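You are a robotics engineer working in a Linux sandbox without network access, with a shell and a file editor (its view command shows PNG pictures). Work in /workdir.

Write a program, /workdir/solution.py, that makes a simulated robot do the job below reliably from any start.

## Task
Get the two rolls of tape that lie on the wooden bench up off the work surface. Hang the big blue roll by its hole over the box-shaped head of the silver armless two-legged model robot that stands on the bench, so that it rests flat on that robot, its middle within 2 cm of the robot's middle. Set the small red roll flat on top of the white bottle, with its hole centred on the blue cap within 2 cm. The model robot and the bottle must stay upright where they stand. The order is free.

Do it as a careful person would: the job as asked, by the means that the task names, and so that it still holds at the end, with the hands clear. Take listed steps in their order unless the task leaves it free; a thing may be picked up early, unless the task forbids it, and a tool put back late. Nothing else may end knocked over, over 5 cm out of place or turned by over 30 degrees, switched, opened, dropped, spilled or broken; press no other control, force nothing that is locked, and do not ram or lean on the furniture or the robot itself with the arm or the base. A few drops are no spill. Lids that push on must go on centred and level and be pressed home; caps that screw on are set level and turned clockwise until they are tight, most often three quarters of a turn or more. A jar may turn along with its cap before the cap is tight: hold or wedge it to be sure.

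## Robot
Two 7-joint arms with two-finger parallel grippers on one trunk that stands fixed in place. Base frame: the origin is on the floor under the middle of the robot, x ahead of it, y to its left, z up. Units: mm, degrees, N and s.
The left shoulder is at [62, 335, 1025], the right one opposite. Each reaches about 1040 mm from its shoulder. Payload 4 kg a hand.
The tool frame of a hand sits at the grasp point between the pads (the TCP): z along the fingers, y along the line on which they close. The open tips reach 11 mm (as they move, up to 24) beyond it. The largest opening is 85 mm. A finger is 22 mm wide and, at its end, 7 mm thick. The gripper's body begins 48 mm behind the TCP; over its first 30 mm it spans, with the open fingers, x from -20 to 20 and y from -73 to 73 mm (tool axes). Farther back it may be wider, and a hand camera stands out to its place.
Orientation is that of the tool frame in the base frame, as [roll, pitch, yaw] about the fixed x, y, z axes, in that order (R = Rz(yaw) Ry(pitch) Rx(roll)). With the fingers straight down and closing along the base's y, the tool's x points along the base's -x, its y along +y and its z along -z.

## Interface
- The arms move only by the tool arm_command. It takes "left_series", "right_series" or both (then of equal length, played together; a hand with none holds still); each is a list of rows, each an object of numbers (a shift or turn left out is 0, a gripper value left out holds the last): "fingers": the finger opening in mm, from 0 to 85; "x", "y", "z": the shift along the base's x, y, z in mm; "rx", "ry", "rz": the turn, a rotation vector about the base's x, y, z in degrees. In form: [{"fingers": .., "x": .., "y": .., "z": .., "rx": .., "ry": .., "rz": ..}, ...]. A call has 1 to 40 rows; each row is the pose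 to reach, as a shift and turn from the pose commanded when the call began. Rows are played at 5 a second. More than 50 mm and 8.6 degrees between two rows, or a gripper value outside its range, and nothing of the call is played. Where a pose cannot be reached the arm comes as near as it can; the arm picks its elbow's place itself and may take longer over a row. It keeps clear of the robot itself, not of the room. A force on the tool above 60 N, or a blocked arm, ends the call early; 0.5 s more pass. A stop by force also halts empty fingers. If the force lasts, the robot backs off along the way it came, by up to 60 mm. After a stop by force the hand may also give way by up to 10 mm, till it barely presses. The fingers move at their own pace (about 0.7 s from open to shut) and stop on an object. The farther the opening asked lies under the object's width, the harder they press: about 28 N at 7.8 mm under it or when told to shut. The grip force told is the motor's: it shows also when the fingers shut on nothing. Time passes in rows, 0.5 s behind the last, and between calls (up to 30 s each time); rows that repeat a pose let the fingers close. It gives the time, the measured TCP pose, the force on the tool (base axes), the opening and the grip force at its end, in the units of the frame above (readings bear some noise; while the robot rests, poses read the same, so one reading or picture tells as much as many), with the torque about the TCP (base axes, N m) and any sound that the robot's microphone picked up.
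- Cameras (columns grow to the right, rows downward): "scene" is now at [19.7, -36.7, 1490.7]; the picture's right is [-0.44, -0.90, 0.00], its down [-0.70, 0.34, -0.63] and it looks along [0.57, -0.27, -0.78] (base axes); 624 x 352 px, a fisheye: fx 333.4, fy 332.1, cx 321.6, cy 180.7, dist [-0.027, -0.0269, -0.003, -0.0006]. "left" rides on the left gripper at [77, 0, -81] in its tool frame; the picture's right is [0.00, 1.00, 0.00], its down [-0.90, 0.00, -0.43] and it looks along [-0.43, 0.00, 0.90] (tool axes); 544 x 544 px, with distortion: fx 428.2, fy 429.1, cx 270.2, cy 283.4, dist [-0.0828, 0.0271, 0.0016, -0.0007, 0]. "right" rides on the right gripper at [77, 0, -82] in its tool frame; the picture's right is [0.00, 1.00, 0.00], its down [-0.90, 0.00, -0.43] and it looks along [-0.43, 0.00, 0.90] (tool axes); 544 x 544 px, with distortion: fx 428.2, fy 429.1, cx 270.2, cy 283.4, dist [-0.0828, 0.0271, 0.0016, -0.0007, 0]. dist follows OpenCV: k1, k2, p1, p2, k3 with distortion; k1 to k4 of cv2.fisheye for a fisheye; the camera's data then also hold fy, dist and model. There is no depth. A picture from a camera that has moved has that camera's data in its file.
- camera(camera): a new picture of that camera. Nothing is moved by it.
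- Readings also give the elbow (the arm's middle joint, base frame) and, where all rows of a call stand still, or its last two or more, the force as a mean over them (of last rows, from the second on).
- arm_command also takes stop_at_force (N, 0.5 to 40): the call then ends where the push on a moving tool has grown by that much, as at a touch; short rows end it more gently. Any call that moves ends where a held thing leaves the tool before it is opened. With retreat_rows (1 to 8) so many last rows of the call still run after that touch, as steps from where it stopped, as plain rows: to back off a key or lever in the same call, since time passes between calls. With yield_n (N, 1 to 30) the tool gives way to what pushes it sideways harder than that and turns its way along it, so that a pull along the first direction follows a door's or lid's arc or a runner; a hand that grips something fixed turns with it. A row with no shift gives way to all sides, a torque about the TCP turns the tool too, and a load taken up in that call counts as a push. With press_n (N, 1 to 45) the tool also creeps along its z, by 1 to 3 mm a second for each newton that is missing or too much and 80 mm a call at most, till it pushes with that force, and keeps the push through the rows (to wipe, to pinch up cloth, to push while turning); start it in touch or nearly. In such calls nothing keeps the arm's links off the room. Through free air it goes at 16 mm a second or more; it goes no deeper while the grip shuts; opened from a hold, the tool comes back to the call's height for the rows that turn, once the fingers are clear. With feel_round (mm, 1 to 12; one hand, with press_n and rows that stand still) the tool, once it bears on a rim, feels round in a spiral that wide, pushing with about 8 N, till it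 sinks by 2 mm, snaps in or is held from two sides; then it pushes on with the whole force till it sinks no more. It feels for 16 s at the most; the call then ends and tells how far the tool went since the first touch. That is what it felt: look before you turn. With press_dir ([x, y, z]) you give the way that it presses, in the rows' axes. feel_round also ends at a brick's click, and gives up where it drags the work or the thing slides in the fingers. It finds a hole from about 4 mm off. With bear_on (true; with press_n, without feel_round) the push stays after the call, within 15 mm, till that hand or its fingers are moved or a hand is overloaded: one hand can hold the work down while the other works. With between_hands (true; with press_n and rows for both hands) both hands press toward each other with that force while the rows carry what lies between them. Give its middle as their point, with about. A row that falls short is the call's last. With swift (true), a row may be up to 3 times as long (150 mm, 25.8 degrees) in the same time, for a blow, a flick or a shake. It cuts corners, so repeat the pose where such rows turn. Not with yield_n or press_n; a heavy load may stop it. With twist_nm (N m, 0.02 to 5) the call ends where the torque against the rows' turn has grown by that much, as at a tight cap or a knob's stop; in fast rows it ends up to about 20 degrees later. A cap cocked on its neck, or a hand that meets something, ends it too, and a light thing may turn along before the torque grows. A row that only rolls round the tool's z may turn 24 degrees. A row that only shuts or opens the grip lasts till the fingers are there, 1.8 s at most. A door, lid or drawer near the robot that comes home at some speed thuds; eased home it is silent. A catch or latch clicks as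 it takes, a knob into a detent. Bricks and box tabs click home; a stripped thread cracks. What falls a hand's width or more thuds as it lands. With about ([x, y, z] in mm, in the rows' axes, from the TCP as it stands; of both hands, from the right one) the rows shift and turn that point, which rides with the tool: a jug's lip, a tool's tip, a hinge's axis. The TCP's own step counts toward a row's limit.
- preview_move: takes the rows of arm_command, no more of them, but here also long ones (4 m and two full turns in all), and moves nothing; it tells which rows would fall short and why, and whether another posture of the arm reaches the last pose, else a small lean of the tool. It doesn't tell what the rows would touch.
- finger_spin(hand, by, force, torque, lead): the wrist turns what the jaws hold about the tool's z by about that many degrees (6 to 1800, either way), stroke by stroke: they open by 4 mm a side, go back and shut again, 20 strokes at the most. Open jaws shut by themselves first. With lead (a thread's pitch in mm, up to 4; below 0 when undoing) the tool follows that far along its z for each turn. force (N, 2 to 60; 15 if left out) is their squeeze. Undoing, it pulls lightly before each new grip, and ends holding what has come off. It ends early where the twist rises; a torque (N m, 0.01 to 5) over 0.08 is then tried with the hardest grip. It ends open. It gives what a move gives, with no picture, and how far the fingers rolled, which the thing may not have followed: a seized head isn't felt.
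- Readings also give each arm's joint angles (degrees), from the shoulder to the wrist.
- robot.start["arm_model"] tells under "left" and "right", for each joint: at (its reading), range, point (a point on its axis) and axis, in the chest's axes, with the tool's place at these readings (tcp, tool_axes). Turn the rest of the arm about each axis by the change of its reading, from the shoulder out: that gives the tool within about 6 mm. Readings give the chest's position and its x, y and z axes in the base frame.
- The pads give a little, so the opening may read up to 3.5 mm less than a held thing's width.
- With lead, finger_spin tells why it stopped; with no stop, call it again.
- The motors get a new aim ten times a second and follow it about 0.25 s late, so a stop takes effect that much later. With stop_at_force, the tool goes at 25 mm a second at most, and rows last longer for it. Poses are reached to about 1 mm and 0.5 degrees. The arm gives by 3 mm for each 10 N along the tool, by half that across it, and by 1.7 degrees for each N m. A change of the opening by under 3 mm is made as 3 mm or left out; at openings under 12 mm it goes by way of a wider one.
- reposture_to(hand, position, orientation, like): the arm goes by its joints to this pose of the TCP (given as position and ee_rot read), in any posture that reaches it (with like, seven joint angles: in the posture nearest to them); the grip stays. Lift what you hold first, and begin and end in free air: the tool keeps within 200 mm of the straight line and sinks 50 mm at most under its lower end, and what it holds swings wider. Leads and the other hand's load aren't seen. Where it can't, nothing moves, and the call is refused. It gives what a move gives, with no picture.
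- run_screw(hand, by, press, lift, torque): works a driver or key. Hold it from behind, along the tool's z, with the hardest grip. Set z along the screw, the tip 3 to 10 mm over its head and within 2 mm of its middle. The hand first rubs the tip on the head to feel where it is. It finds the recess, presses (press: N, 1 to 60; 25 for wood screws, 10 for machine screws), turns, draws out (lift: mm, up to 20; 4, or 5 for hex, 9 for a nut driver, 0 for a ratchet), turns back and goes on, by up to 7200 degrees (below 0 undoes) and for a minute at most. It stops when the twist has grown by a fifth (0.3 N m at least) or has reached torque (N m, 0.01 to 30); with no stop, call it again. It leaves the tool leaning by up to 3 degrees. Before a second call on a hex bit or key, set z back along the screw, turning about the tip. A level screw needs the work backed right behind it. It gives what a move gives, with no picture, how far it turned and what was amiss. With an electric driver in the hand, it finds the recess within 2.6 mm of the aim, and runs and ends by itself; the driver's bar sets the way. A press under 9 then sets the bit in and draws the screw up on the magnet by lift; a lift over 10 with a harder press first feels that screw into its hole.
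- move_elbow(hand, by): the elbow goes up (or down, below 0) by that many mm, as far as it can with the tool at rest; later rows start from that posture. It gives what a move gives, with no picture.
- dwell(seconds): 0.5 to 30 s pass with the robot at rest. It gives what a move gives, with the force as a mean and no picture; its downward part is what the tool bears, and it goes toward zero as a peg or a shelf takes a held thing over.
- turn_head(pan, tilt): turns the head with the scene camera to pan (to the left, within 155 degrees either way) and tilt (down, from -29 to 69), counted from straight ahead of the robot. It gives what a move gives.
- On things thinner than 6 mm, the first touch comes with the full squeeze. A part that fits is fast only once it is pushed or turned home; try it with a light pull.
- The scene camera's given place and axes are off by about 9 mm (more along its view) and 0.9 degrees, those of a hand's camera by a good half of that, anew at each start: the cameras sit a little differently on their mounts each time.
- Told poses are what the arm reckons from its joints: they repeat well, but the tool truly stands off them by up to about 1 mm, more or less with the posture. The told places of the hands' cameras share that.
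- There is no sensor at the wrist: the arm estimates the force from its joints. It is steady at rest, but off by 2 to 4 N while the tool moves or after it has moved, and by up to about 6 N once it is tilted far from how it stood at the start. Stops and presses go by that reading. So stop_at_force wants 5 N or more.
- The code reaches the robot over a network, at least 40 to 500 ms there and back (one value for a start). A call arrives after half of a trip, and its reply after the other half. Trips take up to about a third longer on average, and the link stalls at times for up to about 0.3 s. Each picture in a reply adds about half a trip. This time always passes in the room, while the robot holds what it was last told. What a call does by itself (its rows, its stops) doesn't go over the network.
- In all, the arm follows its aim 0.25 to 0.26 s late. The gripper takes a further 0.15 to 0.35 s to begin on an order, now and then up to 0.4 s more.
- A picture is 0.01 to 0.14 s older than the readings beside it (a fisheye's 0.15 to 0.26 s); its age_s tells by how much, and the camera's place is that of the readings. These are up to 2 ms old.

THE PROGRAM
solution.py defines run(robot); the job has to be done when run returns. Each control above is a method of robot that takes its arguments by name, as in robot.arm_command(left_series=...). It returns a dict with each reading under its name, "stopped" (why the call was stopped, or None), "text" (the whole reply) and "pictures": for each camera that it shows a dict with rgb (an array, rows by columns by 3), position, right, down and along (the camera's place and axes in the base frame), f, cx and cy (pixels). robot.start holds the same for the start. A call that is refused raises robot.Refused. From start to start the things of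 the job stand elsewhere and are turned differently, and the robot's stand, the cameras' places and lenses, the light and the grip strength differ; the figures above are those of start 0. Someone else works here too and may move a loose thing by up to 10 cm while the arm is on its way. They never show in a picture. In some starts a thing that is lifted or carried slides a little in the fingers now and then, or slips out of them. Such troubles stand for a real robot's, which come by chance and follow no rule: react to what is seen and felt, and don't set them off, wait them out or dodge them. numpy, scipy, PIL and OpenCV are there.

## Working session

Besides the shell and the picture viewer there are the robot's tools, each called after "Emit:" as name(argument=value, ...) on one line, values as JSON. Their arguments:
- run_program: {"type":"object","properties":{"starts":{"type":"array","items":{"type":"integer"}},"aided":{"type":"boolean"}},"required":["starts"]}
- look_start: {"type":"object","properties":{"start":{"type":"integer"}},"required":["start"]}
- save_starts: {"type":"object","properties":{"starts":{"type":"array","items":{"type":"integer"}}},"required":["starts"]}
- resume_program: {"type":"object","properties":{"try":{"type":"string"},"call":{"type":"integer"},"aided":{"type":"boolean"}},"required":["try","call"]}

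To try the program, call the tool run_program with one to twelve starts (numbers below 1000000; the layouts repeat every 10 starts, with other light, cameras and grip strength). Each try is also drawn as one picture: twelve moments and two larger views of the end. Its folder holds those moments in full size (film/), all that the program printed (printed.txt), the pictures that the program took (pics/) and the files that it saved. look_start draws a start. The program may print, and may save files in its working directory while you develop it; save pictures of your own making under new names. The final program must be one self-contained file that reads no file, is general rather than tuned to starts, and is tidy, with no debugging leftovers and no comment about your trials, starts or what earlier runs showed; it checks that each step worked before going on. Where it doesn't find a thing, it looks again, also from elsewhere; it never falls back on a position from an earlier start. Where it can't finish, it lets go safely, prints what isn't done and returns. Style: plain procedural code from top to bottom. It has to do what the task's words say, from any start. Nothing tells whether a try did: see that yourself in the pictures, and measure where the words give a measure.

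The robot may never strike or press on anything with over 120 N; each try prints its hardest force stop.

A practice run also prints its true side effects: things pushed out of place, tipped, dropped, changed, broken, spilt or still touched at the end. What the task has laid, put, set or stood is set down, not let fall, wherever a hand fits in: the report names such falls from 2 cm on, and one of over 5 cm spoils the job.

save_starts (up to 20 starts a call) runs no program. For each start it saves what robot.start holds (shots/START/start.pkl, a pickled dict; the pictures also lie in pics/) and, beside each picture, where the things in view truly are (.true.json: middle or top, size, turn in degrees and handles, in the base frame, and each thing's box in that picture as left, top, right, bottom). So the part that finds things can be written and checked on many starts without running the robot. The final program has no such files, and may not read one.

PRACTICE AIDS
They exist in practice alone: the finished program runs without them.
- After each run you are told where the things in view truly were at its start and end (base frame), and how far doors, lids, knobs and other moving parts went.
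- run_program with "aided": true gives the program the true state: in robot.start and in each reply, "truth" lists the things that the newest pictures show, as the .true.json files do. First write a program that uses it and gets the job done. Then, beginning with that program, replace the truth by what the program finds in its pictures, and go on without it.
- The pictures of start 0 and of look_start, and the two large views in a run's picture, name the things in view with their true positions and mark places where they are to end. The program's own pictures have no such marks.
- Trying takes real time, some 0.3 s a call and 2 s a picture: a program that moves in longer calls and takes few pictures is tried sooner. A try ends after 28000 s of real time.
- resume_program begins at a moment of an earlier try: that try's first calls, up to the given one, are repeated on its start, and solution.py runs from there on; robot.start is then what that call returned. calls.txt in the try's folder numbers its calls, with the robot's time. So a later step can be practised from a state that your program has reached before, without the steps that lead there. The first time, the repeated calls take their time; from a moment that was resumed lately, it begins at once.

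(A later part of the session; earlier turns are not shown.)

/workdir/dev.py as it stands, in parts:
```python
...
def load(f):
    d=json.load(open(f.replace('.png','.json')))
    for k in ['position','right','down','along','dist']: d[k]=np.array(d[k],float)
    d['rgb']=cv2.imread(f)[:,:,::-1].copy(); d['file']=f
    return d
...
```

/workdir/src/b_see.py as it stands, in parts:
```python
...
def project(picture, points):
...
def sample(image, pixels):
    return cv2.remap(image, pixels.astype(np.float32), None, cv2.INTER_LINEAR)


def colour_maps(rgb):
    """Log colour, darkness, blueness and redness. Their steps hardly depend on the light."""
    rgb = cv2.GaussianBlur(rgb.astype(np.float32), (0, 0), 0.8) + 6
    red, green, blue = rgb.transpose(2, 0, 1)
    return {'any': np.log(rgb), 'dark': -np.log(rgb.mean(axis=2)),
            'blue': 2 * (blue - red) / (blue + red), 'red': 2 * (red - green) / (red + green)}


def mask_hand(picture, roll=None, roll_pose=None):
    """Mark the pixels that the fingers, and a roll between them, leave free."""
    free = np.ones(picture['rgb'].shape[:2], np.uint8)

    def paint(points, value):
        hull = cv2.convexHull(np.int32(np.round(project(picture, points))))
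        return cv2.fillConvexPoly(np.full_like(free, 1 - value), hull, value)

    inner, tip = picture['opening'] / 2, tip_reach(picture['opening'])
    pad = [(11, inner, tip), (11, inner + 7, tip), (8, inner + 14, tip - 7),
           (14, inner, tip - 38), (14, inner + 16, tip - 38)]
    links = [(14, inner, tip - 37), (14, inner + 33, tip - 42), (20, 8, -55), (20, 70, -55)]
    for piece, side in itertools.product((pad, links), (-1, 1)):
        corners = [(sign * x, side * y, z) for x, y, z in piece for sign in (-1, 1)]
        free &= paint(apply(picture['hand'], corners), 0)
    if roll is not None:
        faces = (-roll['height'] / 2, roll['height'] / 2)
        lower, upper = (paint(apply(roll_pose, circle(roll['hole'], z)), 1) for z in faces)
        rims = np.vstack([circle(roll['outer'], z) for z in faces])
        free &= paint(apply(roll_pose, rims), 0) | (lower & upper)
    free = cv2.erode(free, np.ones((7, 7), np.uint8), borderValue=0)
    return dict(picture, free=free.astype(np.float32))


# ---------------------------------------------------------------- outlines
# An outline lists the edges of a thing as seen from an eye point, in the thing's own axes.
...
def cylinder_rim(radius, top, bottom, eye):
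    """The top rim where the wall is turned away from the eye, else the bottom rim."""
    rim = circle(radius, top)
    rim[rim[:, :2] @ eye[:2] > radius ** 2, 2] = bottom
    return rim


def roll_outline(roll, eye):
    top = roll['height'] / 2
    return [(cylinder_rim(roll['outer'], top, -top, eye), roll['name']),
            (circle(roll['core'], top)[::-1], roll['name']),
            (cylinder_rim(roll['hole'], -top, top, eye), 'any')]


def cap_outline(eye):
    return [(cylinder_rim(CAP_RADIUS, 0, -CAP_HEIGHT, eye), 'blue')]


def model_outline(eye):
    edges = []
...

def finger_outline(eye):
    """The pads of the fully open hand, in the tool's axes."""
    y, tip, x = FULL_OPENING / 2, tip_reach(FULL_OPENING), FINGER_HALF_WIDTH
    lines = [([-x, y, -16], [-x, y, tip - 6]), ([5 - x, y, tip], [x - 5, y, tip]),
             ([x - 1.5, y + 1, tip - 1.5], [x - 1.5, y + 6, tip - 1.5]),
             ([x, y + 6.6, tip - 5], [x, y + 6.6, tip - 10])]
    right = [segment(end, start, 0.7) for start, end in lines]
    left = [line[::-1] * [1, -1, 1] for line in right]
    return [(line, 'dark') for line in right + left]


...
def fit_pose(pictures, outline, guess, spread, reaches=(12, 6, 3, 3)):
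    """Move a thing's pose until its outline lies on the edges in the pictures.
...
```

View /workdir/v/a.png

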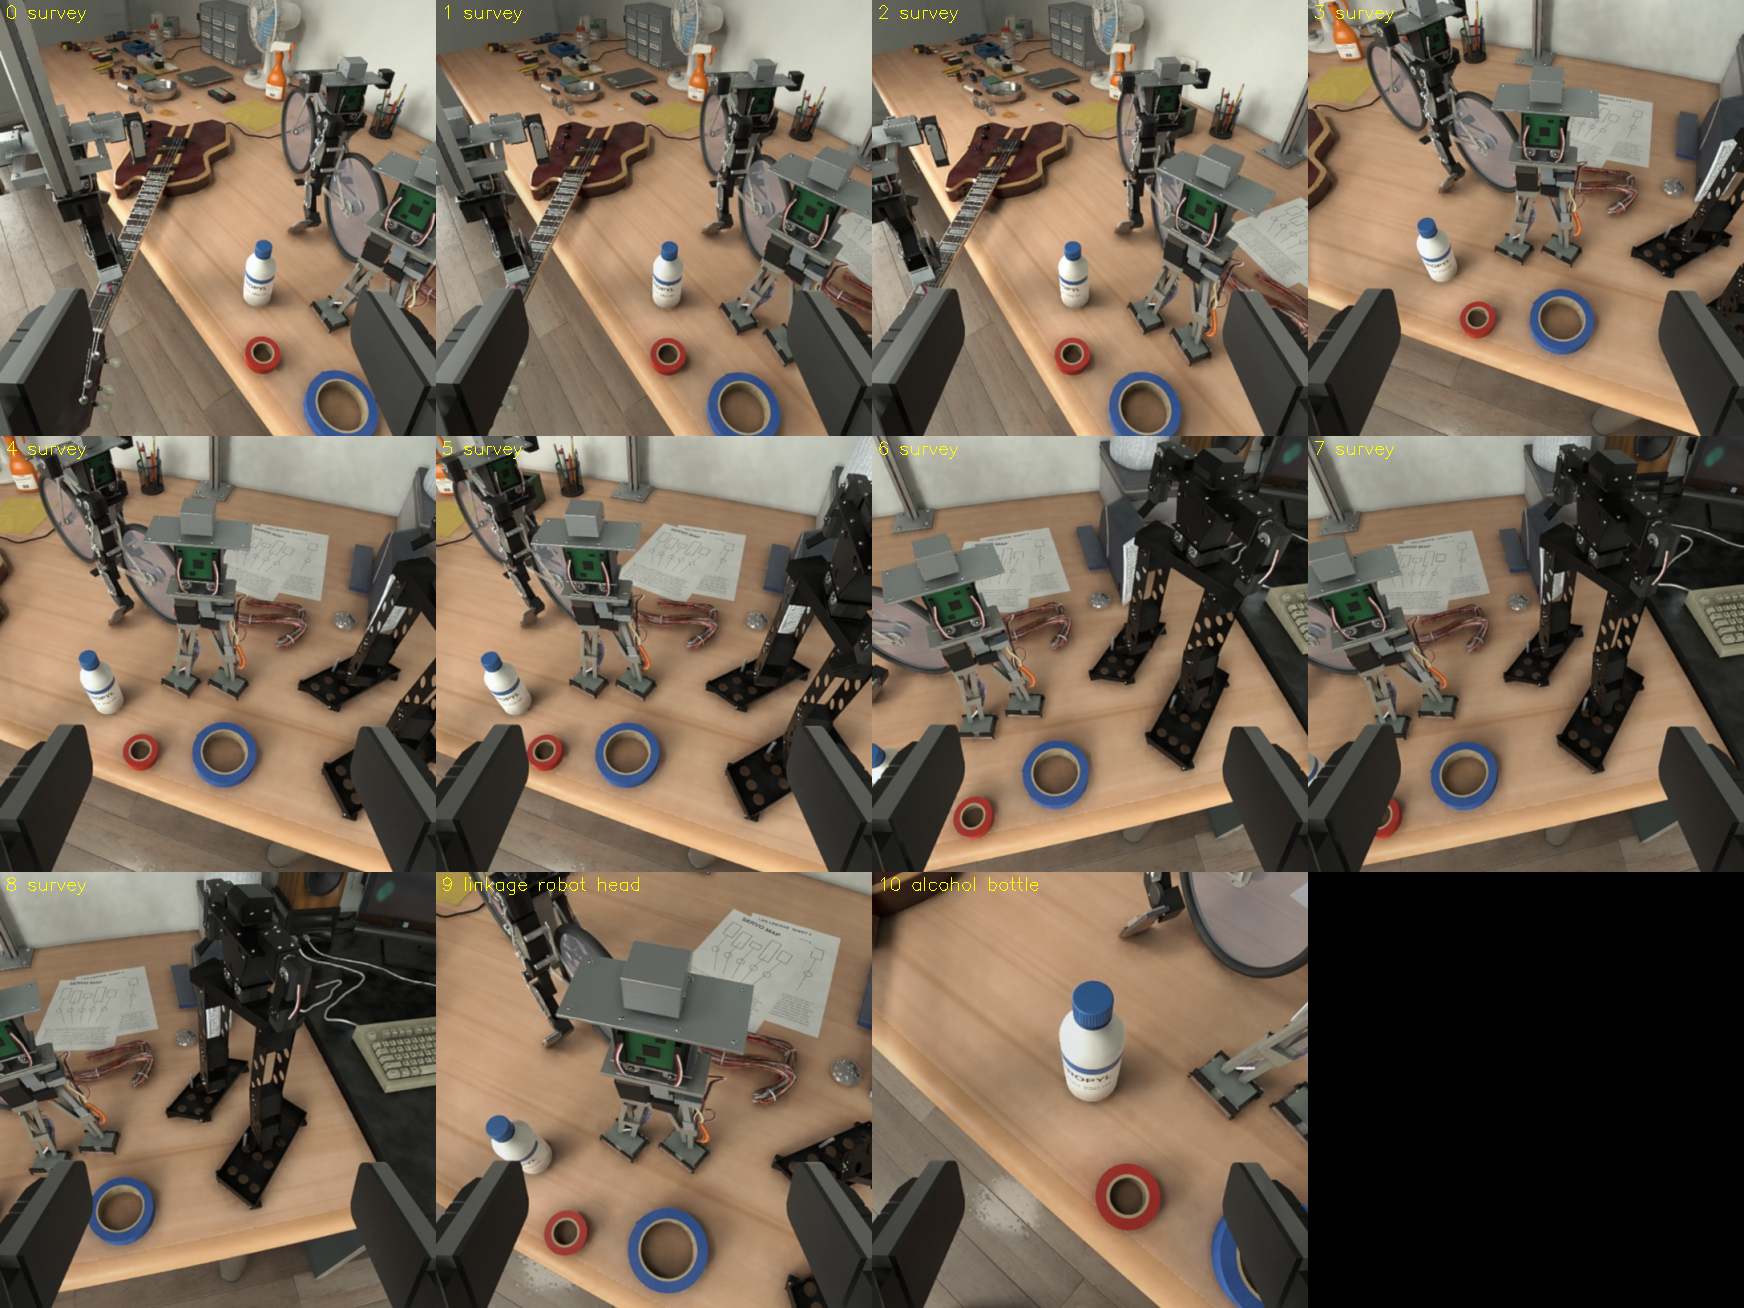

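```bash
cd /workdir && python - <<'EOF'
import pickle
s=pickle.load(open('shots/0/start.pkl','rb'))
m=s['arm_model']['right']
print(type(m), m if not isinstance(m,dict) else m.keys())
print(m)
for run in ('006_start0','007_start10'):
    L=pickle.load(open(f'runs/{run}/log.pkl','rb'))
    for l in L: print(l[0],l[3]['right_joint angles'],l[3]['right_elbow'])
EOF
```

```text
<class 'dict'> dict_keys(['at', 'range', 'point', 'axis', 'slides', 'tcp', 'tool_axes'])
{'at': [31.29, 3.09, -0.02, 75.39, 0.0, 101.54, 148.69], 'range': [[-175.0, 175.0], [-126.0, 126.0], [-175.0, 175.0], [2.0, 145.0], [-175.0, 175.0], [-117.0, 117.0], [-175.0, 175.0]], 'point': [[60.0, -330.0, -128.4], [62.8, -334.6, 0.0], [75.8, -334.2, 210.1], [82.2, -322.8, 420.1], [253.3, -211.2, 461.8], [341.9, -157.2, 482.9], [341.8, -157.0, 315.5]], 'axis': [[0.0, 0.0, 1.0], [-0.5194, 0.8546, 0.0], [-0.046, -0.028, -0.9986], [-0.5197, 0.8544, 0.0], [-0.8371, -0.5092, -0.1997], [-0.5197, 0.8543, 0.0001], [0.0003, 0.0002, 1.0]], 'slides': [False, False, False, False, False, False, False], 'tcp': [341.7, -157.0, 173.4], 'tool_axes': [[-1.0, 0.0, 0.0003], [0.0, 1.0, -0.0001], [-0.0003, -0.0002, -1.0]]}
survey [19.6, -24.7, -3.7, 122.0, 27.1, 24.0, -32.7] [-104.0, -394.0, 1407.1]
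survey [8.0, -20.9, -22.5, 118.6, 31.4, 25.6, -45.2] [-90.0, -356.8, 1417.0]
survey [-4.2, -17.0, -42.7, 113.6, 38.3, 29.5, -58.6] [-67.8, -328.1, 1426.1]
survey [-11.7, -8.9, -63.8, 107.3, 53.5, 40.3, -76.6] [-10.9, -323.9, 1440.0]
red far [-9.8, 34.0, -57.0, 121.6, 113.9, 29.0, -103.1] [285.9, -378.1, 1377.0]
red near [-3.9, 61.9, -52.1, 118.2, 141.4, 46.6, -114.9] [428.1, -363.1, 1227.1]
red at [-3.4, 70.1, -50.6, 117.3, 148.5, 51.3, -116.6] [453.0, -360.9, 1171.8]
red gripped [-3.5, 70.0, -50.7, 117.4, 148.4, 51.2, -116.5] [451.9, -362.0, 1173.9]
red held [-5.4, 43.4, -53.7, 115.9, 119.8, 32.7, -103.7] [343.0, -364.9, 1334.1]
cap far [7.6, 47.1, -48.5, 94.2, 94.6, 28.3, -75.2] [363.0, -296.9, 1315.2]
cap 20 [11.1, 53.5, -47.3, 84.0, 90.3, 29.3, -67.0] [391.0, -272.9, 1278.8]
cap 6 [11.7, 54.4, -46.0, 84.5, 93.2, 28.2, -70.1] [394.0, -269.0, 1273.9]
cap -10 [12.2, 55.4, -44.6, 85.3, 97.3, 27.3, -74.3] [398.0, -264.1, 1267.0]
cap down [12.8, 56.9, -43.5, 85.8, 101.7, 26.8, -78.5] [403.0, -259.0, 1258.0]
cap released [12.7, 56.9, -43.5, 85.9, 101.9, 26.7, -78.6] [403.1, -259.9, 1258.1]
cap clear [11.7, 53.0, -46.4, 83.9, 89.3, 28.6, -66.6] [388.0, -270.1, 1282.0]
cap side [56.9, 63.6, 28.2, 126.1, -4.0, -89.4, -25.2] [271.8, -15.9, 1209.0]
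blue far [17.5, 30.9, 1.2, 108.2, 8.6, -4.0, -8.8] [268.2, -270.1, 1385.9]
blue near [11.7, 48.9, 2.2, 105.7, 16.7, -20.2, -12.3] [372.0, -271.0, 1301.0]
blue at [12.8, 55.4, 3.7, 105.0, 14.8, -25.9, -11.2] [398.9, -258.0, 1264.0]
blue gripped [12.7, 55.3, 3.7, 105.1, 14.9, -25.9, -11.2] [399.0, -259.0, 1264.0]
blue held [12.1, 51.3, 2.7, 105.5, 15.7, -22.3, -11.5] [382.9, -266.0, 1287.1]
blue high [-20.2, 13.7, -37.6, 85.9, 9.4, 38.5, -1.4] [148.1, -369.0, 1434.1]
head far [11.6, 21.3, -27.5, 75.2, 35.0, 46.8, -37.2] [208.1, -306.1, 1418.0]
head 55 [10.4, 33.3, -26.4, 61.0, 34.5, 47.5, -29.6] [285.9, -294.9, 1378.1]
head 30 [10.6, 33.5, -25.0, 65.2, 35.7, 43.2, -31.9] [287.1, -294.0, 1376.9]
head 15 [10.9, 33.7, -24.1, 67.4, 36.4, 40.8, -33.3] [287.9, -292.0, 1376.0]
head 8 [11.0, 33.8, -23.7, 68.4, 36.7, 39.7, -34.0] [288.8, -292.1, 1376.0]
head 2 [11.1, 34.0, -23.2, 69.3, 37.1, 38.8, -34.6] [290.1, -291.0, 1375.0]
released [11.1, 33.9, -23.2, 69.2, 37.1, 38.8, -34.6] [290.1, -291.0, 1375.0]
clear [10.0, 33.4, -27.1, 62.1, 35.7, 46.7, -30.6] [286.9, -296.0, 1378.1]
side [35.4, 12.7, -6.3, 117.2, 126.2, 36.8, -139.2] [137.9, -280.9, 1434.8]
survey [18.1, -24.6, -4.3, 122.0, 24.9, 23.4, -30.4] [-104.9, -390.2, 1407.0]
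survey [6.1, -21.2, -23.2, 118.7, 28.9, 24.8, -42.6] [-93.1, -352.2, 1416.0]
survey [-6.7, -17.9, -43.5, 113.8, 35.2, 28.1, -55.5] [-74.0, -321.0, 1424.1]
survey [-20.2, -12.8, -67.1, 107.4, 46.0, 35.4, -70.0] [-36.0, -305.0, 1433.9]
blue far [-164.3, -31.0, -176.6, 108.4, 44.1, -5.8, -42.3] [264.0, -253.9, 1384.9]
blue near [-150.7, -53.7, -146.0, 105.0, 49.1, -33.9, -57.6] [349.0, -147.9, 1271.0]
blue at [-149.7, -61.1, -144.5, 104.3, 41.8, -38.8, -54.3] [371.1, -128.1, 1225.3]
blue gripped [-149.7, -61.1, -144.5, 104.4, 41.8, -38.7, -54.3] [371.1, -128.1, 1225.3]
blue held [-149.8, -56.8, -144.7, 105.0, 46.0, -36.2, -56.5] [357.8, -137.0, 1252.0]
blue high [-126.5, -20.0, -112.9, 85.6, 133.9, -49.4, -138.6] [136.8, -201.8, 1418.0]
head far [-112.0, -34.2, -104.0, 74.1, 134.4, -51.7, -162.6] [138.0, -100.8, 1369.1]
head 55 [-129.9, -43.1, -111.7, 59.5, 126.4, -55.7, -160.7] [236.1, -97.1, 1328.1]
head 30 [-129.0, -43.5, -113.1, 63.6, 125.7, -51.9, -158.7] [234.1, -93.0, 1326.3]
head 15 [-128.5, -44.1, -113.3, 65.9, 124.3, -49.9, -157.0] [233.9, -88.9, 1323.0]
head 8 [-128.3, -44.4, -113.5, 66.7, 123.6, -49.2, -156.3] [233.9, -86.9, 1320.8]
head 2 [-128.5, -44.1, -115.1, 67.7, 124.4, -47.6, -156.1] [232.9, -89.1, 1322.8]
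released [-128.5, -44.0, -115.1, 67.7, 124.4, -47.6, -156.2] [233.9, -89.0, 1322.9]
clear [-129.6, -43.3, -111.5, 60.3, 125.9, -55.1, -160.2] [235.9, -95.0, 1326.8]
side [-127.5, -13.3, -161.4, 117.0, 135.5, 29.9, -149.9] [106.1, -240.9, 1434.0]
```

```bash
cd /workdir && cat > src/a_head.py <<'EOF'
"""Hang the blue roll over the model robot's head and set the red roll on the bottle.

The right arm does the work with its fingers tilted forward and its camera on top,
so that the camera looks straight down on what the fingers hold.

Units are mm and degrees. A pose is a pair (position, rotation matrix).
"""
import itertools

import cv2
import numpy as np
from scipy.ndimage import uniform_filter1d
from scipy.optimize import least_squares
from scipy.spatial import cKDTree
from scipy.spatial.transform import Rotation

UP = np.array([0.0, 0.0, 1.0])
LEVEL = np.eye(3)

# The rolls, with the radii of tape, card core and hole. A roll's origin is its middle.
# 'level' is the height of a thing's origin over the bench.
BLUE = {'name': 'blue roll', 'colour': 'blue', 'level': 12.5,
        'outer': 56.0, 'core': 41.0, 'hole': 38.0, 'height': 25.0}
RED = {'name': 'red roll', 'colour': 'red', 'level': 9.5,
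       'outer': 31.0, 'core': 20.5, 'hole': 17.3, 'height': 19.0}

# The stands. 'seat' is the height of a roll's middle at rest, from the stand's origin.
# The 'post' (half length and half width) goes through the roll's hole and is 'rise' high.
# The bottle's origin is the top of its cap, the model's the top of its shoulder plate.
BOTTLE = {'name': 'bottle', 'colour': 'blue', 'level': 151.0, 'seat': -20.0, 'rise': 29.5}
MODEL = {'name': 'model robot', 'level': 350.0, 'seat': 12.5, 'rise': 38.0}
JOBS = ((BLUE, MODEL), (RED, BOTTLE))
THINGS = (BLUE, RED, BOTTLE, MODEL)

BOTTLE_RADIUS = 28.0
CAP_RADIUS = 14.8
CAP_HEIGHT = 19.0
PLATE = np.array([[30.2, -66], [30.2, 66], [-30.2, 66], [-30.2, -66]])
PLATE_THICKNESS = 3.0
HEAD_PROFILE = np.array([[-18, 7], [20, 12], [22, 30], [12.2, 37.7], [-18, 35]])
HEAD_HALF_WIDTH = 19.0

# The arm and the hand.
SHOULDER = np.array([62.0, -335.0, 1025.0])
UPPER_ARM, FOREARM, WRIST_TO_TCP = 421.0, 314.0, 310.0
CAMERA = np.array([77.0, 0.0, -82.0])
FULL_OPENING = 85.0
FINGER_HALF_WIDTH = 11.0


class Trouble(Exception):
    """A step did not go as planned."""


# ---------------------------------------------------------------- geometry

def turn(vector):
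    return Rotation.from_rotvec(vector, degrees=True).as_matrix()


def turn_between(start, end):
    return Rotation.from_matrix(end @ start.T).as_rotvec(degrees=True)


def bearing(point):
    """The azimuth of a point as seen from the shoulder."""
    return np.degrees(np.arctan2(point[1] - SHOULDER[1], point[0] - SHOULDER[0]))


def lean(rotation):
    return np.degrees(np.arccos(np.clip(rotation[2, 2], -1, 1)))


def tool_axes(azimuth, tilt):
    """Fingers tilted from straight down toward an azimuth, closing level, camera on top."""
    return turn(azimuth * UP) @ turn([0, -tilt, 0]) @ np.diag([1.0, -1.0, -1.0])


def apply(pose, points):
    return np.asarray(points) @ pose[1].T + pose[0]


def compose(outer, inner):
    return apply(outer, inner[0]), outer[1] @ inner[1]


def invert(pose):
    return -pose[0] @ pose[1], pose[1].T


def raised(pose, height):
    return pose[0] + height * UP, pose[1]


def distance(a, b):
    return float(np.linalg.norm(np.subtract(a, b)))


def circle(radius, z, count=72):
    angles = np.linspace(0, 2 * np.pi, count, endpoint=False)
    return np.column_stack([radius * np.cos(angles), radius * np.sin(angles), np.zeros(count) + z])


def segment(start, end, step=2.5):
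    count = max(3, int(distance(start, end) / step))
    return np.linspace(start, end, count + 2)[1:-1]


def tip_reach(opening):
    """How far the finger tips stand beyond the TCP."""
    return 24 - 13 * (np.clip(opening, 0, FULL_OPENING) / FULL_OPENING) ** 2.3


def finger_pieces(opening):
    """The corners of the fingers' pads and links, as four convex pieces in the tool's axes."""
    inner, tip = opening / 2, tip_reach(opening)
    pad = [(11, inner, tip), (11, inner + 7, tip), (8, inner + 14, tip - 7),
           (14, inner, tip - 38), (14, inner + 16, tip - 38)]
    links = [(14, inner, tip - 37), (14, inner + 33, tip - 42), (20, 8, -55), (20, 70, -55)]
    return [np.array([(sign * x, side * y, z) for x, y, z in piece for sign in (-1, 1)])
            for piece in (pad, links) for side in (-1, 1)]


EOF
python - <<'EOF'
s=open('/workdir/src/b_see.py').read()
a=s.index("def mask_hand");b=s.index("# ---------------------------------------------------------------- outlines")
s=s[:a]+'''def hull_mask(picture, points):
    hull = cv2.convexHull(np.int32(np.round(project(picture, points))))
    return cv2.fillConvexPoly(np.zeros(picture['rgb'].shape[:2], np.uint8), hull, 1) > 0


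def roll_mask(picture, roll, pose):
    faces = (-roll['height'] / 2, roll['height'] / 2)
    lower, upper = (hull_mask(picture, apply(pose, circle(roll['hole'], z))) for z in faces)
    rims = np.vstack([circle(roll['outer'], z) for z in faces])
    return hull_mask(picture, apply(pose, rims)) & ~(lower & upper)


def without(picture, mask):
    """The picture with the masked pixels, and those next to them, no longer counted as free."""
    rest = cv2.erode(np.float32(~mask), np.ones((7, 7), np.uint8), borderValue=0)
    return dict(picture, free=picture['free'] * rest)


def prepared(picture, mount):
    """Add the camera's true pose, the colour maps and the pixels that the fingers leave free."""
    axes = np.column_stack([picture['right'], picture['down'], picture['along']])
    told = np.array(picture['position']), Rotation.from_matrix(axes).as_matrix()
    picture = dict(picture, pose=compose(told, mount), maps=colour_maps(picture['rgb']), free=1)
    fingers = [hull_mask(picture, apply(picture['hand'], piece))
               for piece in finger_pieces(picture['opening'])]
    return without(picture, np.any(fingers, axis=0))


'''+s[b:]
s=s.replace("""    return [(cylinder_rim(roll['outer'], top, -top, eye), roll['name']),
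            (circle(roll['core'], top)[::-1], roll['name']),
            (cylinder_rim(roll['hole'], -top, top, eye), 'any')]""","""    return [(cylinder_rim(roll['outer'], top, -top, eye), roll['colour']),
            (circle(roll['core'], top)[::-1], roll['colour']),
            (cylinder_rim(roll['hole'], -top, top, eye), 'any')]""")
s=s.replace('''def finger_outline(eye):''','''def thing_outline(thing, eye):
    if thing is MODEL:
        return model_outline(eye)
    if thing is BOTTLE:
        return [(cylinder_rim(CAP_RADIUS, 0, -CAP_HEIGHT, eye), 'blue')]
    return roll_outline(thing, eye)


def finger_outline(eye):''')
s=s.replace('''def cap_outline(eye):
    return [(cylinder_rim(CAP_RADIUS, 0, -CAP_HEIGHT, eye), 'blue')]


''','')
s+='''

def calibrate(pictures):
    """Find how the camera sits on its mount from where it sees the open fingers."""
    mean = dict(pictures[0], rgb=np.mean([picture['rgb'] for picture in pictures], axis=0))
    mean = dict(prepared(mean, (np.zeros(3), LEVEL)), free=np.ones(mean['rgb'].shape[:2], np.float32))
    fits = [fit_pose([mean], finger_outline, mean['hand'], [5, 5, 5, 0.3, 0.3, 0.3], (reach, 25, 12, 6, 3, 3))
            for reach in (25, 40, 60)]
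    seen, share, _ = max(fits, key=lambda fit: fit[1])
    if share < 0.5:
        raise Trouble('the camera does not show the fingers')
    camera_on_hand = compose(invert(seen), mean['pose'])
    return compose(invert(mean['pose']), compose(mean['hand'], camera_on_hand))


'''
open('/workdir/src/b_see.py','w').write(s)
EOF
cat > src/c_search.py <<'EOF'
# ---------------------------------------------------------------- searching
# Pictures are laid onto a level plane. There a thing of that height has its true shape and place.

CELL = 2.0
PLANE = np.mgrid[400:1060:CELL, -500:380:CELL, 0:1].transpose(1, 2, 3, 0)[:, :, 0]


def plan_view(picture, channel, z):
    pixels = project(picture, PLANE + z * UP)
    return sample(picture['maps'][channel], pixels), sample(picture['free'], pixels) > 0.99


def disc_scores(pictures, colour, inner, outer, z):
    """How well a coloured ring or disc stands out from what is around and within it."""
    total = weight = np.zeros(PLANE.shape[:2], np.float32)
    for picture in pictures:
        values, shown = plan_view(picture, colour, z)
        total = total + shown * (values - np.median(picture['maps'][colour]))
        weight = weight + shown
    radii = CELL * np.hypot(*np.mgrid[-40:41, -40:41])

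    def band(start, end):
        kernel = np.float32((start <= radii) & (radii < end))
        return cv2.filter2D(total, -1, kernel) / (cv2.filter2D(weight, -1, kernel) + 0.1 * kernel.sum())

    beside = band(outer + 4, outer + 14)
    return band(inner, outer) - (np.maximum(beside, band(0, inner - 4)) if inner else beside)


def plate_scores(pictures, z, yaws):
    """How well all four edges of the model's plate show, for each yaw."""
    slopes, weight = [], 0.5
    for picture in pictures:
        values, shown = plan_view(picture, 'any', z)
        shown = cv2.erode(np.float32(shown), None)
        along_x, along_y = np.gradient(values, axis=(0, 1))
        products = along_x * along_x, 2 * along_x * along_y, along_y * along_y
        slopes.append([shown * product.mean(axis=2) for product in products])
        weight = weight + shown
    scores = np.ones((len(yaws),) + PLANE.shape[:2], np.float32)
    for k, yaw in enumerate(yaws):
        corners = PLATE @ turn(yaw * UP)[:2, :2].T
        for start, end in (corners[:2], corners[1:3]):
            s, c = np.float32((end - start) / distance(start, end) * [-1, 1])
            edges = sum(np.sqrt(np.clip(c * c * xx + c * s * xy + s * s * yy, 0, 0.06 ** 2))
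                        for xx, xy, yy in slopes)
            for sign in (-1, 1):
                kernel = np.zeros((81, 81), np.float32)
                cells = np.int32(np.round(40 + sign * segment(start, end, 0.5) / CELL))
                kernel[cells[:, 0], cells[:, 1]] = 1
                scores[k] *= np.abs(cv2.filter2D(edges / weight, -1, kernel))
    return scores


def candidates(thing, pictures, z, count=4):
    """The poses at which the thing most likely stands, with its origin at height z."""
    if thing is MODEL:
        yaws = np.arange(0, 180, 4)
        scores = plate_scores(pictures, z, yaws)
    elif thing is BOTTLE:
        yaws, scores = [0], disc_scores(pictures, 'blue', 0, CAP_RADIUS, z)[None]
    else:
        top = z + thing['height'] / 2
        yaws, scores = [0], disc_scores(pictures, thing['colour'], thing['core'], thing['outer'], top)[None]
    poses = []
    for _ in range(count):
        k, i, j = np.unravel_index(np.argmax(scores), scores.shape)
        scores[:, np.linalg.norm(PLANE - PLANE[i, j], axis=2) < 20] = -np.inf
        for flip in (0, 180) if thing is MODEL else (0,):
            poses.append((PLANE[i, j] + z * UP, turn((yaws[k] + flip) * UP)))
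    return poses


def stereo_points(left, right):
    """The points that two pictures, taken side by side, show."""
    baseline = right['pose'][0] - left['pose'][0]
    x = baseline / np.linalg.norm(baseline)
    y = np.cross(left['pose'][1][:, 2], x)
    y /= np.linalg.norm(y)
    focal, half, most = 300, 210, 112
    rows, columns = np.mgrid[-half:half, -half:half] / focal
    rays = columns[..., None] * x + rows[..., None] * y + np.cross(x, y)
    images, free = [], []
    for picture in (left, right):
        pixels = project(picture, picture['pose'][0] + rays)
        image = sample(cv2.GaussianBlur(picture['rgb'], (0, 0), 0.7), pixels)
        image = np.uint8(255 * (image / 255) ** 0.6)
        images.append(cv2.copyMakeBorder(image, 0, 0, most, 0, cv2.BORDER_CONSTANT))
        free.append(cv2.erode(sample(picture['free'], pixels), np.ones((7, 7), np.uint8)) > 0.99)
    matcher = cv2.StereoSGBM_create(4, most, 5, P1=600, P2=2400, disp12MaxDiff=1, uniquenessRatio=12,
                                    speckleWindowSize=60, speckleRange=1, mode=cv2.STEREO_SGBM_MODE_HH)
    disparity = np.maximum(matcher.compute(*images)[:, most:] / 16, 1)
    grey = cv2.GaussianBlur(images[0][:, most:].mean(axis=2), (0, 0), 1)
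    partner = np.clip(np.arange(2 * half) - np.int32(disparity), 0, None)
    good = (disparity > 10) & (np.abs(np.gradient(grey, axis=1)) > 2.5)
    good &= free[0] & np.take_along_axis(free[1], partner, axis=1)
    return left['pose'][0] + rays[good] * (focal * np.linalg.norm(baseline) / disparity[good])[:, None]


def agreed_points(triple):
    """The points on which both pairs out of three pictures in a row agree."""
    first, second = stereo_points(*triple[:2]), stereo_points(*triple[1:])
    return first[cKDTree(second).query(first, k=3)[0][:, -1] < 6]


EOF
cat > t3.py <<'EOF'
import sys,pickle,time,glob
exec(''.join(open(f'src/{n}.py').read() for n in ('a_head','b_see','c_search')))
np.set_printoptions(suppress=True,linewidth=200,precision=1)
TN={'blue roll':'masking tape','red roll':'insulating tape','bottle':'alcohol bottle','model robot':'linkage robot'}
def raw(l):
    tag,p,T,r=l
    return dict(p,opening=r['right_opening'],hand=(np.array(r['right_position']),Rotation.from_euler('xyz',r['right_ee_rot'],degrees=True).as_matrix()),tag=tag,T={t['name']:t for t in T or []})
def draw(p,items,s=2):
    im=cv2.resize((255*(p['rgb']/255.)**.7*(.6+.4*p['free'][...,None])).astype(np.uint8)[:,:,::-1],None,fx=s,fy=s,interpolation=cv2.INTER_CUBIC)
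    for thing,pose in items:
        for pts,ch in thing_outline(thing,apply(invert(pose),p['pose'][0])):
            for u in project(p,apply(pose,pts)): cv2.circle(im,tuple(np.int32(((u+.5)*s-.5)*16)),14,(0,255,0),-1,cv2.LINE_AA,4)
    return im
def yaw(R): return np.degrees(np.arctan2(R[1,0],R[0,0]))
if __name__=='__main__':
  ims=[]
  for run in sys.argv[1:]:
    L=[raw(l) for l in pickle.load(open(f'{run}/log.pkl','rb'))]
    t=time.time();mount=calibrate(L[:9]);P=[prepared(l,mount) for l in L];print(run,mount[0],time.time()-t)
    T={};[T.update(p['T']) for p in P]
    t=time.time();X=np.vstack([agreed_points(P[k:k+3][::-1]) for k in (0,3,6)])
    h,e=np.histogram(X[X[:,0]>400,2],np.arange(500,1000,2));bench=e[np.argmax(uniform_filter1d(h*1.,7))]+1
    print('cloud',len(X),'bench',bench,time.time()-t)
    Y=X[X[:,2]>bench+15];H=np.zeros((450,450));i=((1100-Y[:,0])/2).astype(int);j=((400-Y[:,1])/2).astype(int);k=(i>=0)&(i<450)&(j>=0)&(j<450);np.maximum.at(H,(i[k],j[k]),Y[k,2]-720)
    ims.append(cv2.applyColorMap(np.clip(H*.45,0,255).astype(np.uint8),cv2.COLORMAP_TURBO)*(H>0)[...,None])
    for thing in THINGS:
      c=np.array(T[TN[thing['name']]]['centre'],float);c[2]=720+thing['level']
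      for Q in [P[:9]]+([[P[9]]] if thing is MODEL else [[P[10]]] if thing is BOTTLE else []):
        t=time.time();C=candidates(thing,Q,bench+thing['level']);t1=time.time()-t
        F=[fit_pose(Q,lambda e:thing_outline(thing,e),g,[6,6,6,.5,.5,4 if thing is MODEL else .01]) for g in C]
        print(' ',thing['name'],len(Q),'%.1f %.1f'%(t1,time.time()-t),' | '.join('%s %.2f %d'%((f[0][0]-c).round(1) if f[1]>.5 else (f[0][0]-c).round().astype(int),f[1],f[2])+(' y%.0f'%((yaw(f[0][1])-T['linkage robot']['yaw'])%360) if thing is MODEL else '') for f in F[:4]))
  cv2.imwrite('v/a.png',np.hstack(ims[:4]).astype(np.uint8))
EOF
python t3.py runs/008_start{1,2,3}
```

```text
runs/008_start1 [-2.3  2.8  8.4] 0.8377158641815186
cloud 39817 bench 739 3.156184434890747
  blue roll 9 0.5 3.2 [ 6 -1  2] 0.45 807 | [-71  54   6] 0.08 134 | [-81 -26  -1] 0.05 76 | [-89  -4  10] 0.04 63
  red roll 9 0.5 2.3 [5 0 4] 0.46 700 | [-50 -40  44] 0.07 115 | [ 412 -127    4] 0.29 433 | [-11 -50  11] 0.07 127
  bottle 9 0.4 2.1 [ 6.2  3.3 -1.1] 0.56 242 | [-119 -274   11] 0.11 61 | [ -49 -263   16] 0.06 38 | [-17 -25  16] 0.06 25
  bottle 1 0.2 0.4 [ 3.6  1.4 -3.3] 0.92 66 | [ -82 -166   19] 0.00 0 | [   4 -107   17] 0.21 15 | [ -98 -178   19] 0.00 0
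  model robot 9 7.7 14.3 [ 49 185  25] 0.27 448 y312 | [ 49 183  26] 0.25 423 y132 | [ 77 176  17] 0.32 548 y340 | [ 79 179  16] 0.32 529 y160
  model robot 1 7.1 8.1 [-107  -29   21] 0.18 46 y312 | [-108  -29   20] 0.15 39 y132 | [-53 -73  16] 0.24 69 y209 | [-53 -75  18] 0.22 62 y29
runs/008_start2 [ -0.9   2.1 -11.7] 0.6082370281219482
cloud 32148 bench 737 1.8833308219909668
  blue roll 9 0.4 1.9 [3.2 0.1 0.3] 0.76 963 | [ 50 384  19] 0.09 140 | [-25  88   1] 0.08 122 | [35 84 19] 0.09 127
  red roll 9 0.3 2.2 [1.5 0.1 3.1] 0.77 1179 | [ 328 -127   11] 0.32 452 | [-36 -37  14] 0.09 151 | [-48  -8   9] 0.06 108
  bottle 9 0.3 1.9 [ 4.5  2.6 -3.3] 0.77 441 | [-132 -283   18] 0.12 52 | [-124 -305    9] 0.07 28 | [-120 -264   20] 0.08 34
  bottle 1 0.2 0.3 [ 2.1  1.2 -3.7] 0.92 66 | [ -52 -190   17] 0.00 0 | [  24 -158   17] 0.00 0 | [  20 -103   30] 0.25 18
  model robot 9 7.7 13.3 [ 13 207  19] 0.31 525 y333 | [ 12 205  19] 0.27 439 y152 | [ 53 207   5] 0.30 525 y347 | [ 47 202   9] 0.34 600 y165
  model robot 1 7.1 8.2 [ 21 141   6] 0.34 89 y349 | [ 20 142   8] 0.36 103 y170 | [-48  39  14] 0.27 77 y3 | [-46  39  11] 0.26 75 y183
runs/008_start3 [-2.5  2.2  3.5] 0.49707651138305664
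cloud 34056 bench 733 1.7109158039093018
  blue roll 9 0.4 2.6 [ 1.6 -2.3 -1.3] 0.70 1082 | [-38  79  -3] 0.07 127 | [ 69 350  15] 0.07 96 | [ 60 324  14] 0.04 63
  red roll 9 0.5 2.7 [ 3.4 -1.5 -3.4] 0.64 1053 | [-38 -52  25] 0.06 115 | [ -5 -54  13] 0.12 209 | [-47 -19   7] 0.04 77
  bottle 9 0.4 2.2 [ 6.1  2.2 -8.6] 0.62 343 | [-130 -261    7] 0.10 48 | [-134 -241    7] 0.11 58 | [ -62 -248    6] 0.07 38
  bottle 1 0.2 0.4 [ 2.3  0.6 -2.5] 0.94 68 | [ -88 -166   13] 0.00 0 | [  18 -106   13] 0.00 0 | [  20 -156   13] 0.00 0
  model robot 9 8.9 15.1 [ 28 209  15] 0.29 488 y324 | [ 28 210  14] 0.26 441 y143 | [ 49 201   9] 0.31 531 y341 | [ 50 200   9] 0.31 549 y160
  model robot 1 7.8 9.6 [ 31 147  -2] 0.28 74 y334 | [ 29 145   3] 0.30 79 y154 | [-62 -72  12] 0.20 59 y222 | [-64 -72  15] 0.18 50 y43
```

View /workdir/v/a.png

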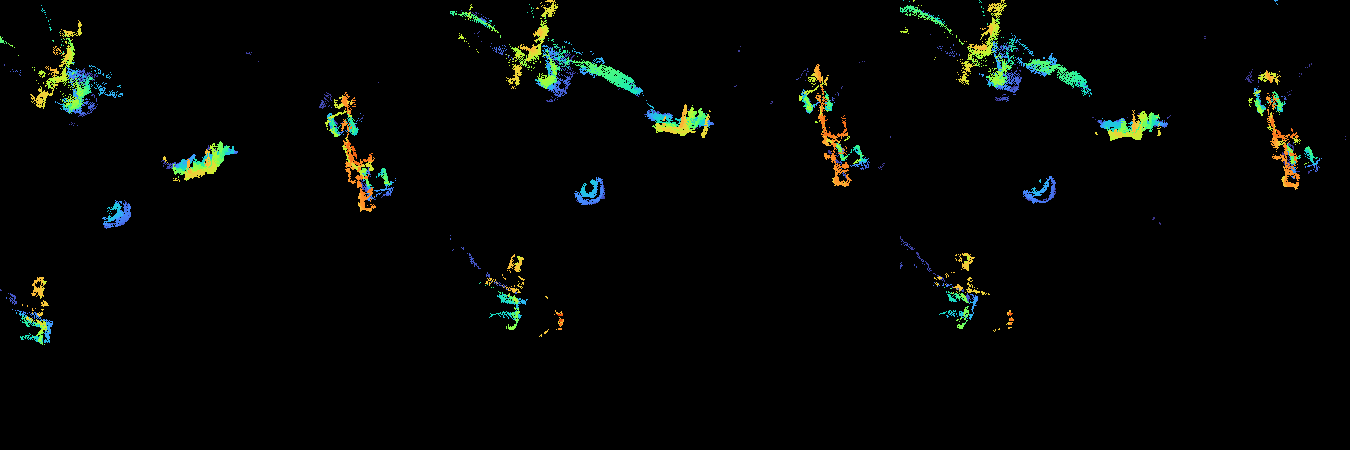

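```bash
cd /workdir && python - <<'EOF'
s=open('src/c_search.py').read()
a=s.index("def plate_scores");b=s.index("def stereo_points")
s=s[:a]+'''def plate_scores(pictures, z, yaws):
    """How well all four edges of the model's plate show, for each yaw."""
    directions, weight = 0, 0.5
    for picture in pictures:
        values, shown = plan_view(picture, 'any', z)
        shown = cv2.erode(np.float32(shown), None)
        along_x, along_y = np.gradient(values, axis=(0, 1))
        squared = (along_x + 1j * along_y) ** 2
        directions = directions + shown * squared.mean(axis=2) / (np.abs(squared).mean(axis=2) + 0.03 ** 2)
        weight = weight + shown
    scores = []
    for yaw in yaws:
        corners = PLATE @ turn(yaw * UP)[:2, :2].T
        across = np.float32((directions * np.exp(-2j * np.radians(yaw))).real / weight)
        sides = []
        for k, sign in enumerate((1, -1, 1, -1)):
            cells = np.int32(np.round(segment(corners[k], corners[(k + 1) % 4], 6) / CELL))
            sides.append(sign * sum(np.roll(across, -cell, axis=(0, 1)) for cell in cells) / len(cells))
        scores.append(np.mean(sides, axis=0) + np.min(sides, axis=0) / 2)
    return scores


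def candidates(thing, pictures, heights, count=3):
    """The poses at which the thing most likely stands, with its origin at one of the heights."""
    yaws = np.arange(0, 180, 3) if thing is MODEL else [0]
    scores = []
    for z in heights:
        if thing is MODEL:
            scores.append(plate_scores(pictures, z, yaws))
        elif thing is BOTTLE:
            scores.append([disc_scores(pictures, 'blue', 0, CAP_RADIUS, z)])
        else:
            top = z + thing['height'] / 2
            scores.append([disc_scores(pictures, thing['colour'], thing['core'], thing['outer'], top)])
    scores, poses = np.array(scores), []
    for _ in range(count):
        level, yaw, i, j = np.unravel_index(np.argmax(scores), scores.shape)
        scores[level][:, np.linalg.norm(PLANE - PLANE[i, j], axis=2) < 15] = -np.inf
        for flip in (0, 180) if thing is MODEL else (0,):
            poses.append((PLANE[i, j] + heights[level] * UP, turn((yaws[yaw] + flip) * UP)))
    return poses


'''+s[b:]
open('src/c_search.py','w').write(s)
s=open('t3.py').read()
a=s.index("    h,e=np.hist");b=s.index("    Y=X")
s=s[:a]+'''    t=time.time();Q=P[3:6];C=candidates(BLUE,Q,np.arange(560,920,20));F=[fit_pose(Q,lambda e:thing_outline(BLUE,e),g,[15,15,15,1,1,.01]) for g in C]
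    bench=max(F,key=lambda f:f[1])[0][0][2]-12.5
    print('cloud',len(X),'bench',bench,[(g[0][2],round(f[1],2)) for g,f in zip(C,F)],time.time()-t)
'''+s[b:]
s=s.replace("for Q in [P[:9]]+","for Q in [P[3:6]]+").replace("bench+thing['level']);t1","[bench+thing['level']]);t1").replace("[6,6,6,.5,.5,4","[6,6,.01 if thing is BOTTLE else 6,.5,.5,4")
open('t3.py','w').write(s)
EOF
python t3.py runs/008_start{1,2,3}
```

```text
runs/008_start1 [-2.3  2.8  8.4] 0.6438531875610352
cloud 39817 bench 722.8182960755022 [(np.float64(740.0), np.float64(0.79)), (np.float64(760.0), np.float64(0.8)), (np.float64(720.0), np.float64(0.79))] 5.710106134414673
  blue roll 3 0.4 1.0 [6.  0.3 3.3] 0.78 504 | [5.8 0.3 3.6] 0.77 496 | [6.  0.3 3. ] 0.81 524
  red roll 3 0.4 0.9 [ 7.2  1.4 -0.2] 0.76 486 | [ 422 -123   -3] 0.30 194 | [-45 -21   9] 0.06 36
  bottle 3 0.2 0.7 [ 3.4 -0.1  2.8] 0.55 118 | [-120 -274    3] 0.10 22 | [ 3.4 -0.1  2.8] 0.53 114
  bottle 1 0.2 0.4 [ 0 -1  3] 0.47 34 | [ -80 -172    3] 0.00 0 | [ -68 -162    3] 0.00 0
  model robot 3 0.9 2.6 [4.  2.3 2.2] 0.75 587 y197 | [4.5 2.4 2. ] 0.61 502 y17 | [-73 -20 -12] 0.33 273 y291 | [-68 -17 -16] 0.32 261 y112
  model robot 1 1.0 1.8 [ 2.4  2.  -0. ] 0.64 184 y197 | [2.5 2.  0.2] 0.55 157 y17 | [ 46 -37   7] 0.27 77 y266 | [ 47 -38   5] 0.23 64 y88
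runs/008_start2 [ -0.9   2.1 -11.7] 0.6352500915527344
cloud 32148 bench 720.3808379873345 [(np.float64(760.0), np.float64(0.81)), (np.float64(740.0), np.float64(0.81)), (np.float64(780.0), np.float64(0.83))] 5.499797821044922
  blue roll 3 0.3 0.8 [3.  0.4 0.3] 0.78 483 | [3.  0.4 0.4] 0.77 480 | [ 3.3  0.4 -0.2] 0.80 500
  red roll 3 0.3 0.7 [ 3.5  0.9 -0.2] 0.83 536 | [-29 -36   3] 0.11 73 | [-43 -12   2] 0.07 48
  bottle 3 0.3 1.1 [2.3 0.4 0.4] 0.82 178 | [-121 -283    0] 0.08 18 | [-120 -304    0] 0.10 20
  bottle 1 0.2 0.3 [-0.1 -0.3  0.4] 0.88 63 | [ -46 -198    0] 0.00 0 | [ -32 -204    0] 0.00 0
  model robot 3 0.9 2.7 [ 5.4  2.8 -0.3] 0.64 545 y17 | [ 4.7  3.  -0.2] 0.76 613 y197 | [-89 -13  -8] 0.33 274 y299 | [-90 -12  -8] 0.32 265 y118
  model robot 1 0.7 1.7 [ 3.   2.7 -1.4] 0.50 143 y17 | [ 2.9  2.8 -1.4] 0.71 205 y197 | [ 70 -64   2] 0.29 81 y17 | [ 69 -64   3] 0.29 78 y198
runs/008_start3 [-2.5  2.2  3.5] 0.6059813499450684
cloud 34056 bench 720.97436725396 [(np.float64(740.0), np.float64(0.79)), (np.float64(760.0), np.float64(0.81)), (np.float64(720.0), np.float64(0.79))] 5.98389744758606
  blue roll 3 0.3 0.6 [ 1.1 -2.4  0.6] 0.79 513 | [ 0.9 -2.3  1.1] 0.80 521 | [ 1.3 -2.4  0.3] 0.80 519
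  red roll 3 0.3 0.8 [ 3.9 -1.2 -4.6] 0.77 501 | [-25 -51   9] 0.07 48 | [ -6 -52  -1] 0.09 61
  bottle 3 0.2 0.6 [-1.2 -2.6  1. ] 0.59 128 | [-136 -266    1] 0.15 32 | [-128 -247    1] 0.13 28
  bottle 1 0.2 0.3 [ 0.2 -0.5  1. ] 0.71 51 | [-16  -8   1] 0.00 0 | [11  5  1] 0.29 21
  model robot 3 0.7 2.5 [ 4.2  2.  -1.7] 0.75 609 y197 | [ 4.3  1.7 -1.6] 0.65 550 y17 | [-49  -7 -14] 0.34 285 y297 | [-51  -8 -12] 0.29 242 y116
  model robot 1 0.9 1.7 [ 2.   1.7 -0.2] 0.68 195 y197 | [ 2.2  1.5 -0.3] 0.50 143 y18 | [  2 -83  -1] 0.35 100 y199 | [  1 -82   1] 0.37 105 y20
```

```bash
cd /workdir && cat > t4.py <<'EOF'
exec(open('t3.py').read().split("if __name__")[0])
ims=[];ims2=[]
for run in ['runs/008_start1','runs/008_start2','runs/008_start3']:
    L=[raw(l) for l in pickle.load(open(f'{run}/log.pkl','rb'))]
    mount=calibrate(L[:9]);P=[prepared(l,mount) for l in L]
    for thing,p,out,s,h in ((BOTTLE,P[10],ims,6,45),(MODEL,P[9],ims2,2,135)):
        C=candidates(thing,[p],[720+thing['level']])
        f=max([fit_pose([p],lambda e:thing_outline(thing,e),g,[6,6,.01 if thing is BOTTLE else 6,.1,.1,4 if thing is MODEL else .01]) for g in C],key=lambda f:f[1])
        print(f[0][0],f[1])
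        u=np.int32(project(p,f[0][0]-(8*UP if thing is BOTTLE else 0)));im=draw(p,[(thing,f[0])],s);out.append(im[(u[1]-h)*s:(u[1]+h)*s,(u[0]-h)*s:(u[0]+h)*s])
cv2.imwrite('v/a.png',np.vstack([np.hstack(ims),np.hstack(ims2)]))
EOF
python t4.py
```

```text
[671.8 169.9 871. ] 0.875
[ 779.3    5.  1070. ] 0.7013888888888888
[720.1 119.8 871. ] 0.8472222222222222
[ 864.8  -48.2 1068.7] 0.7222222222222222
[720.9 119.6 871. ] 0.8194444444444444
[ 852.1  -52.2 1069.6] 0.7152777777777778
```

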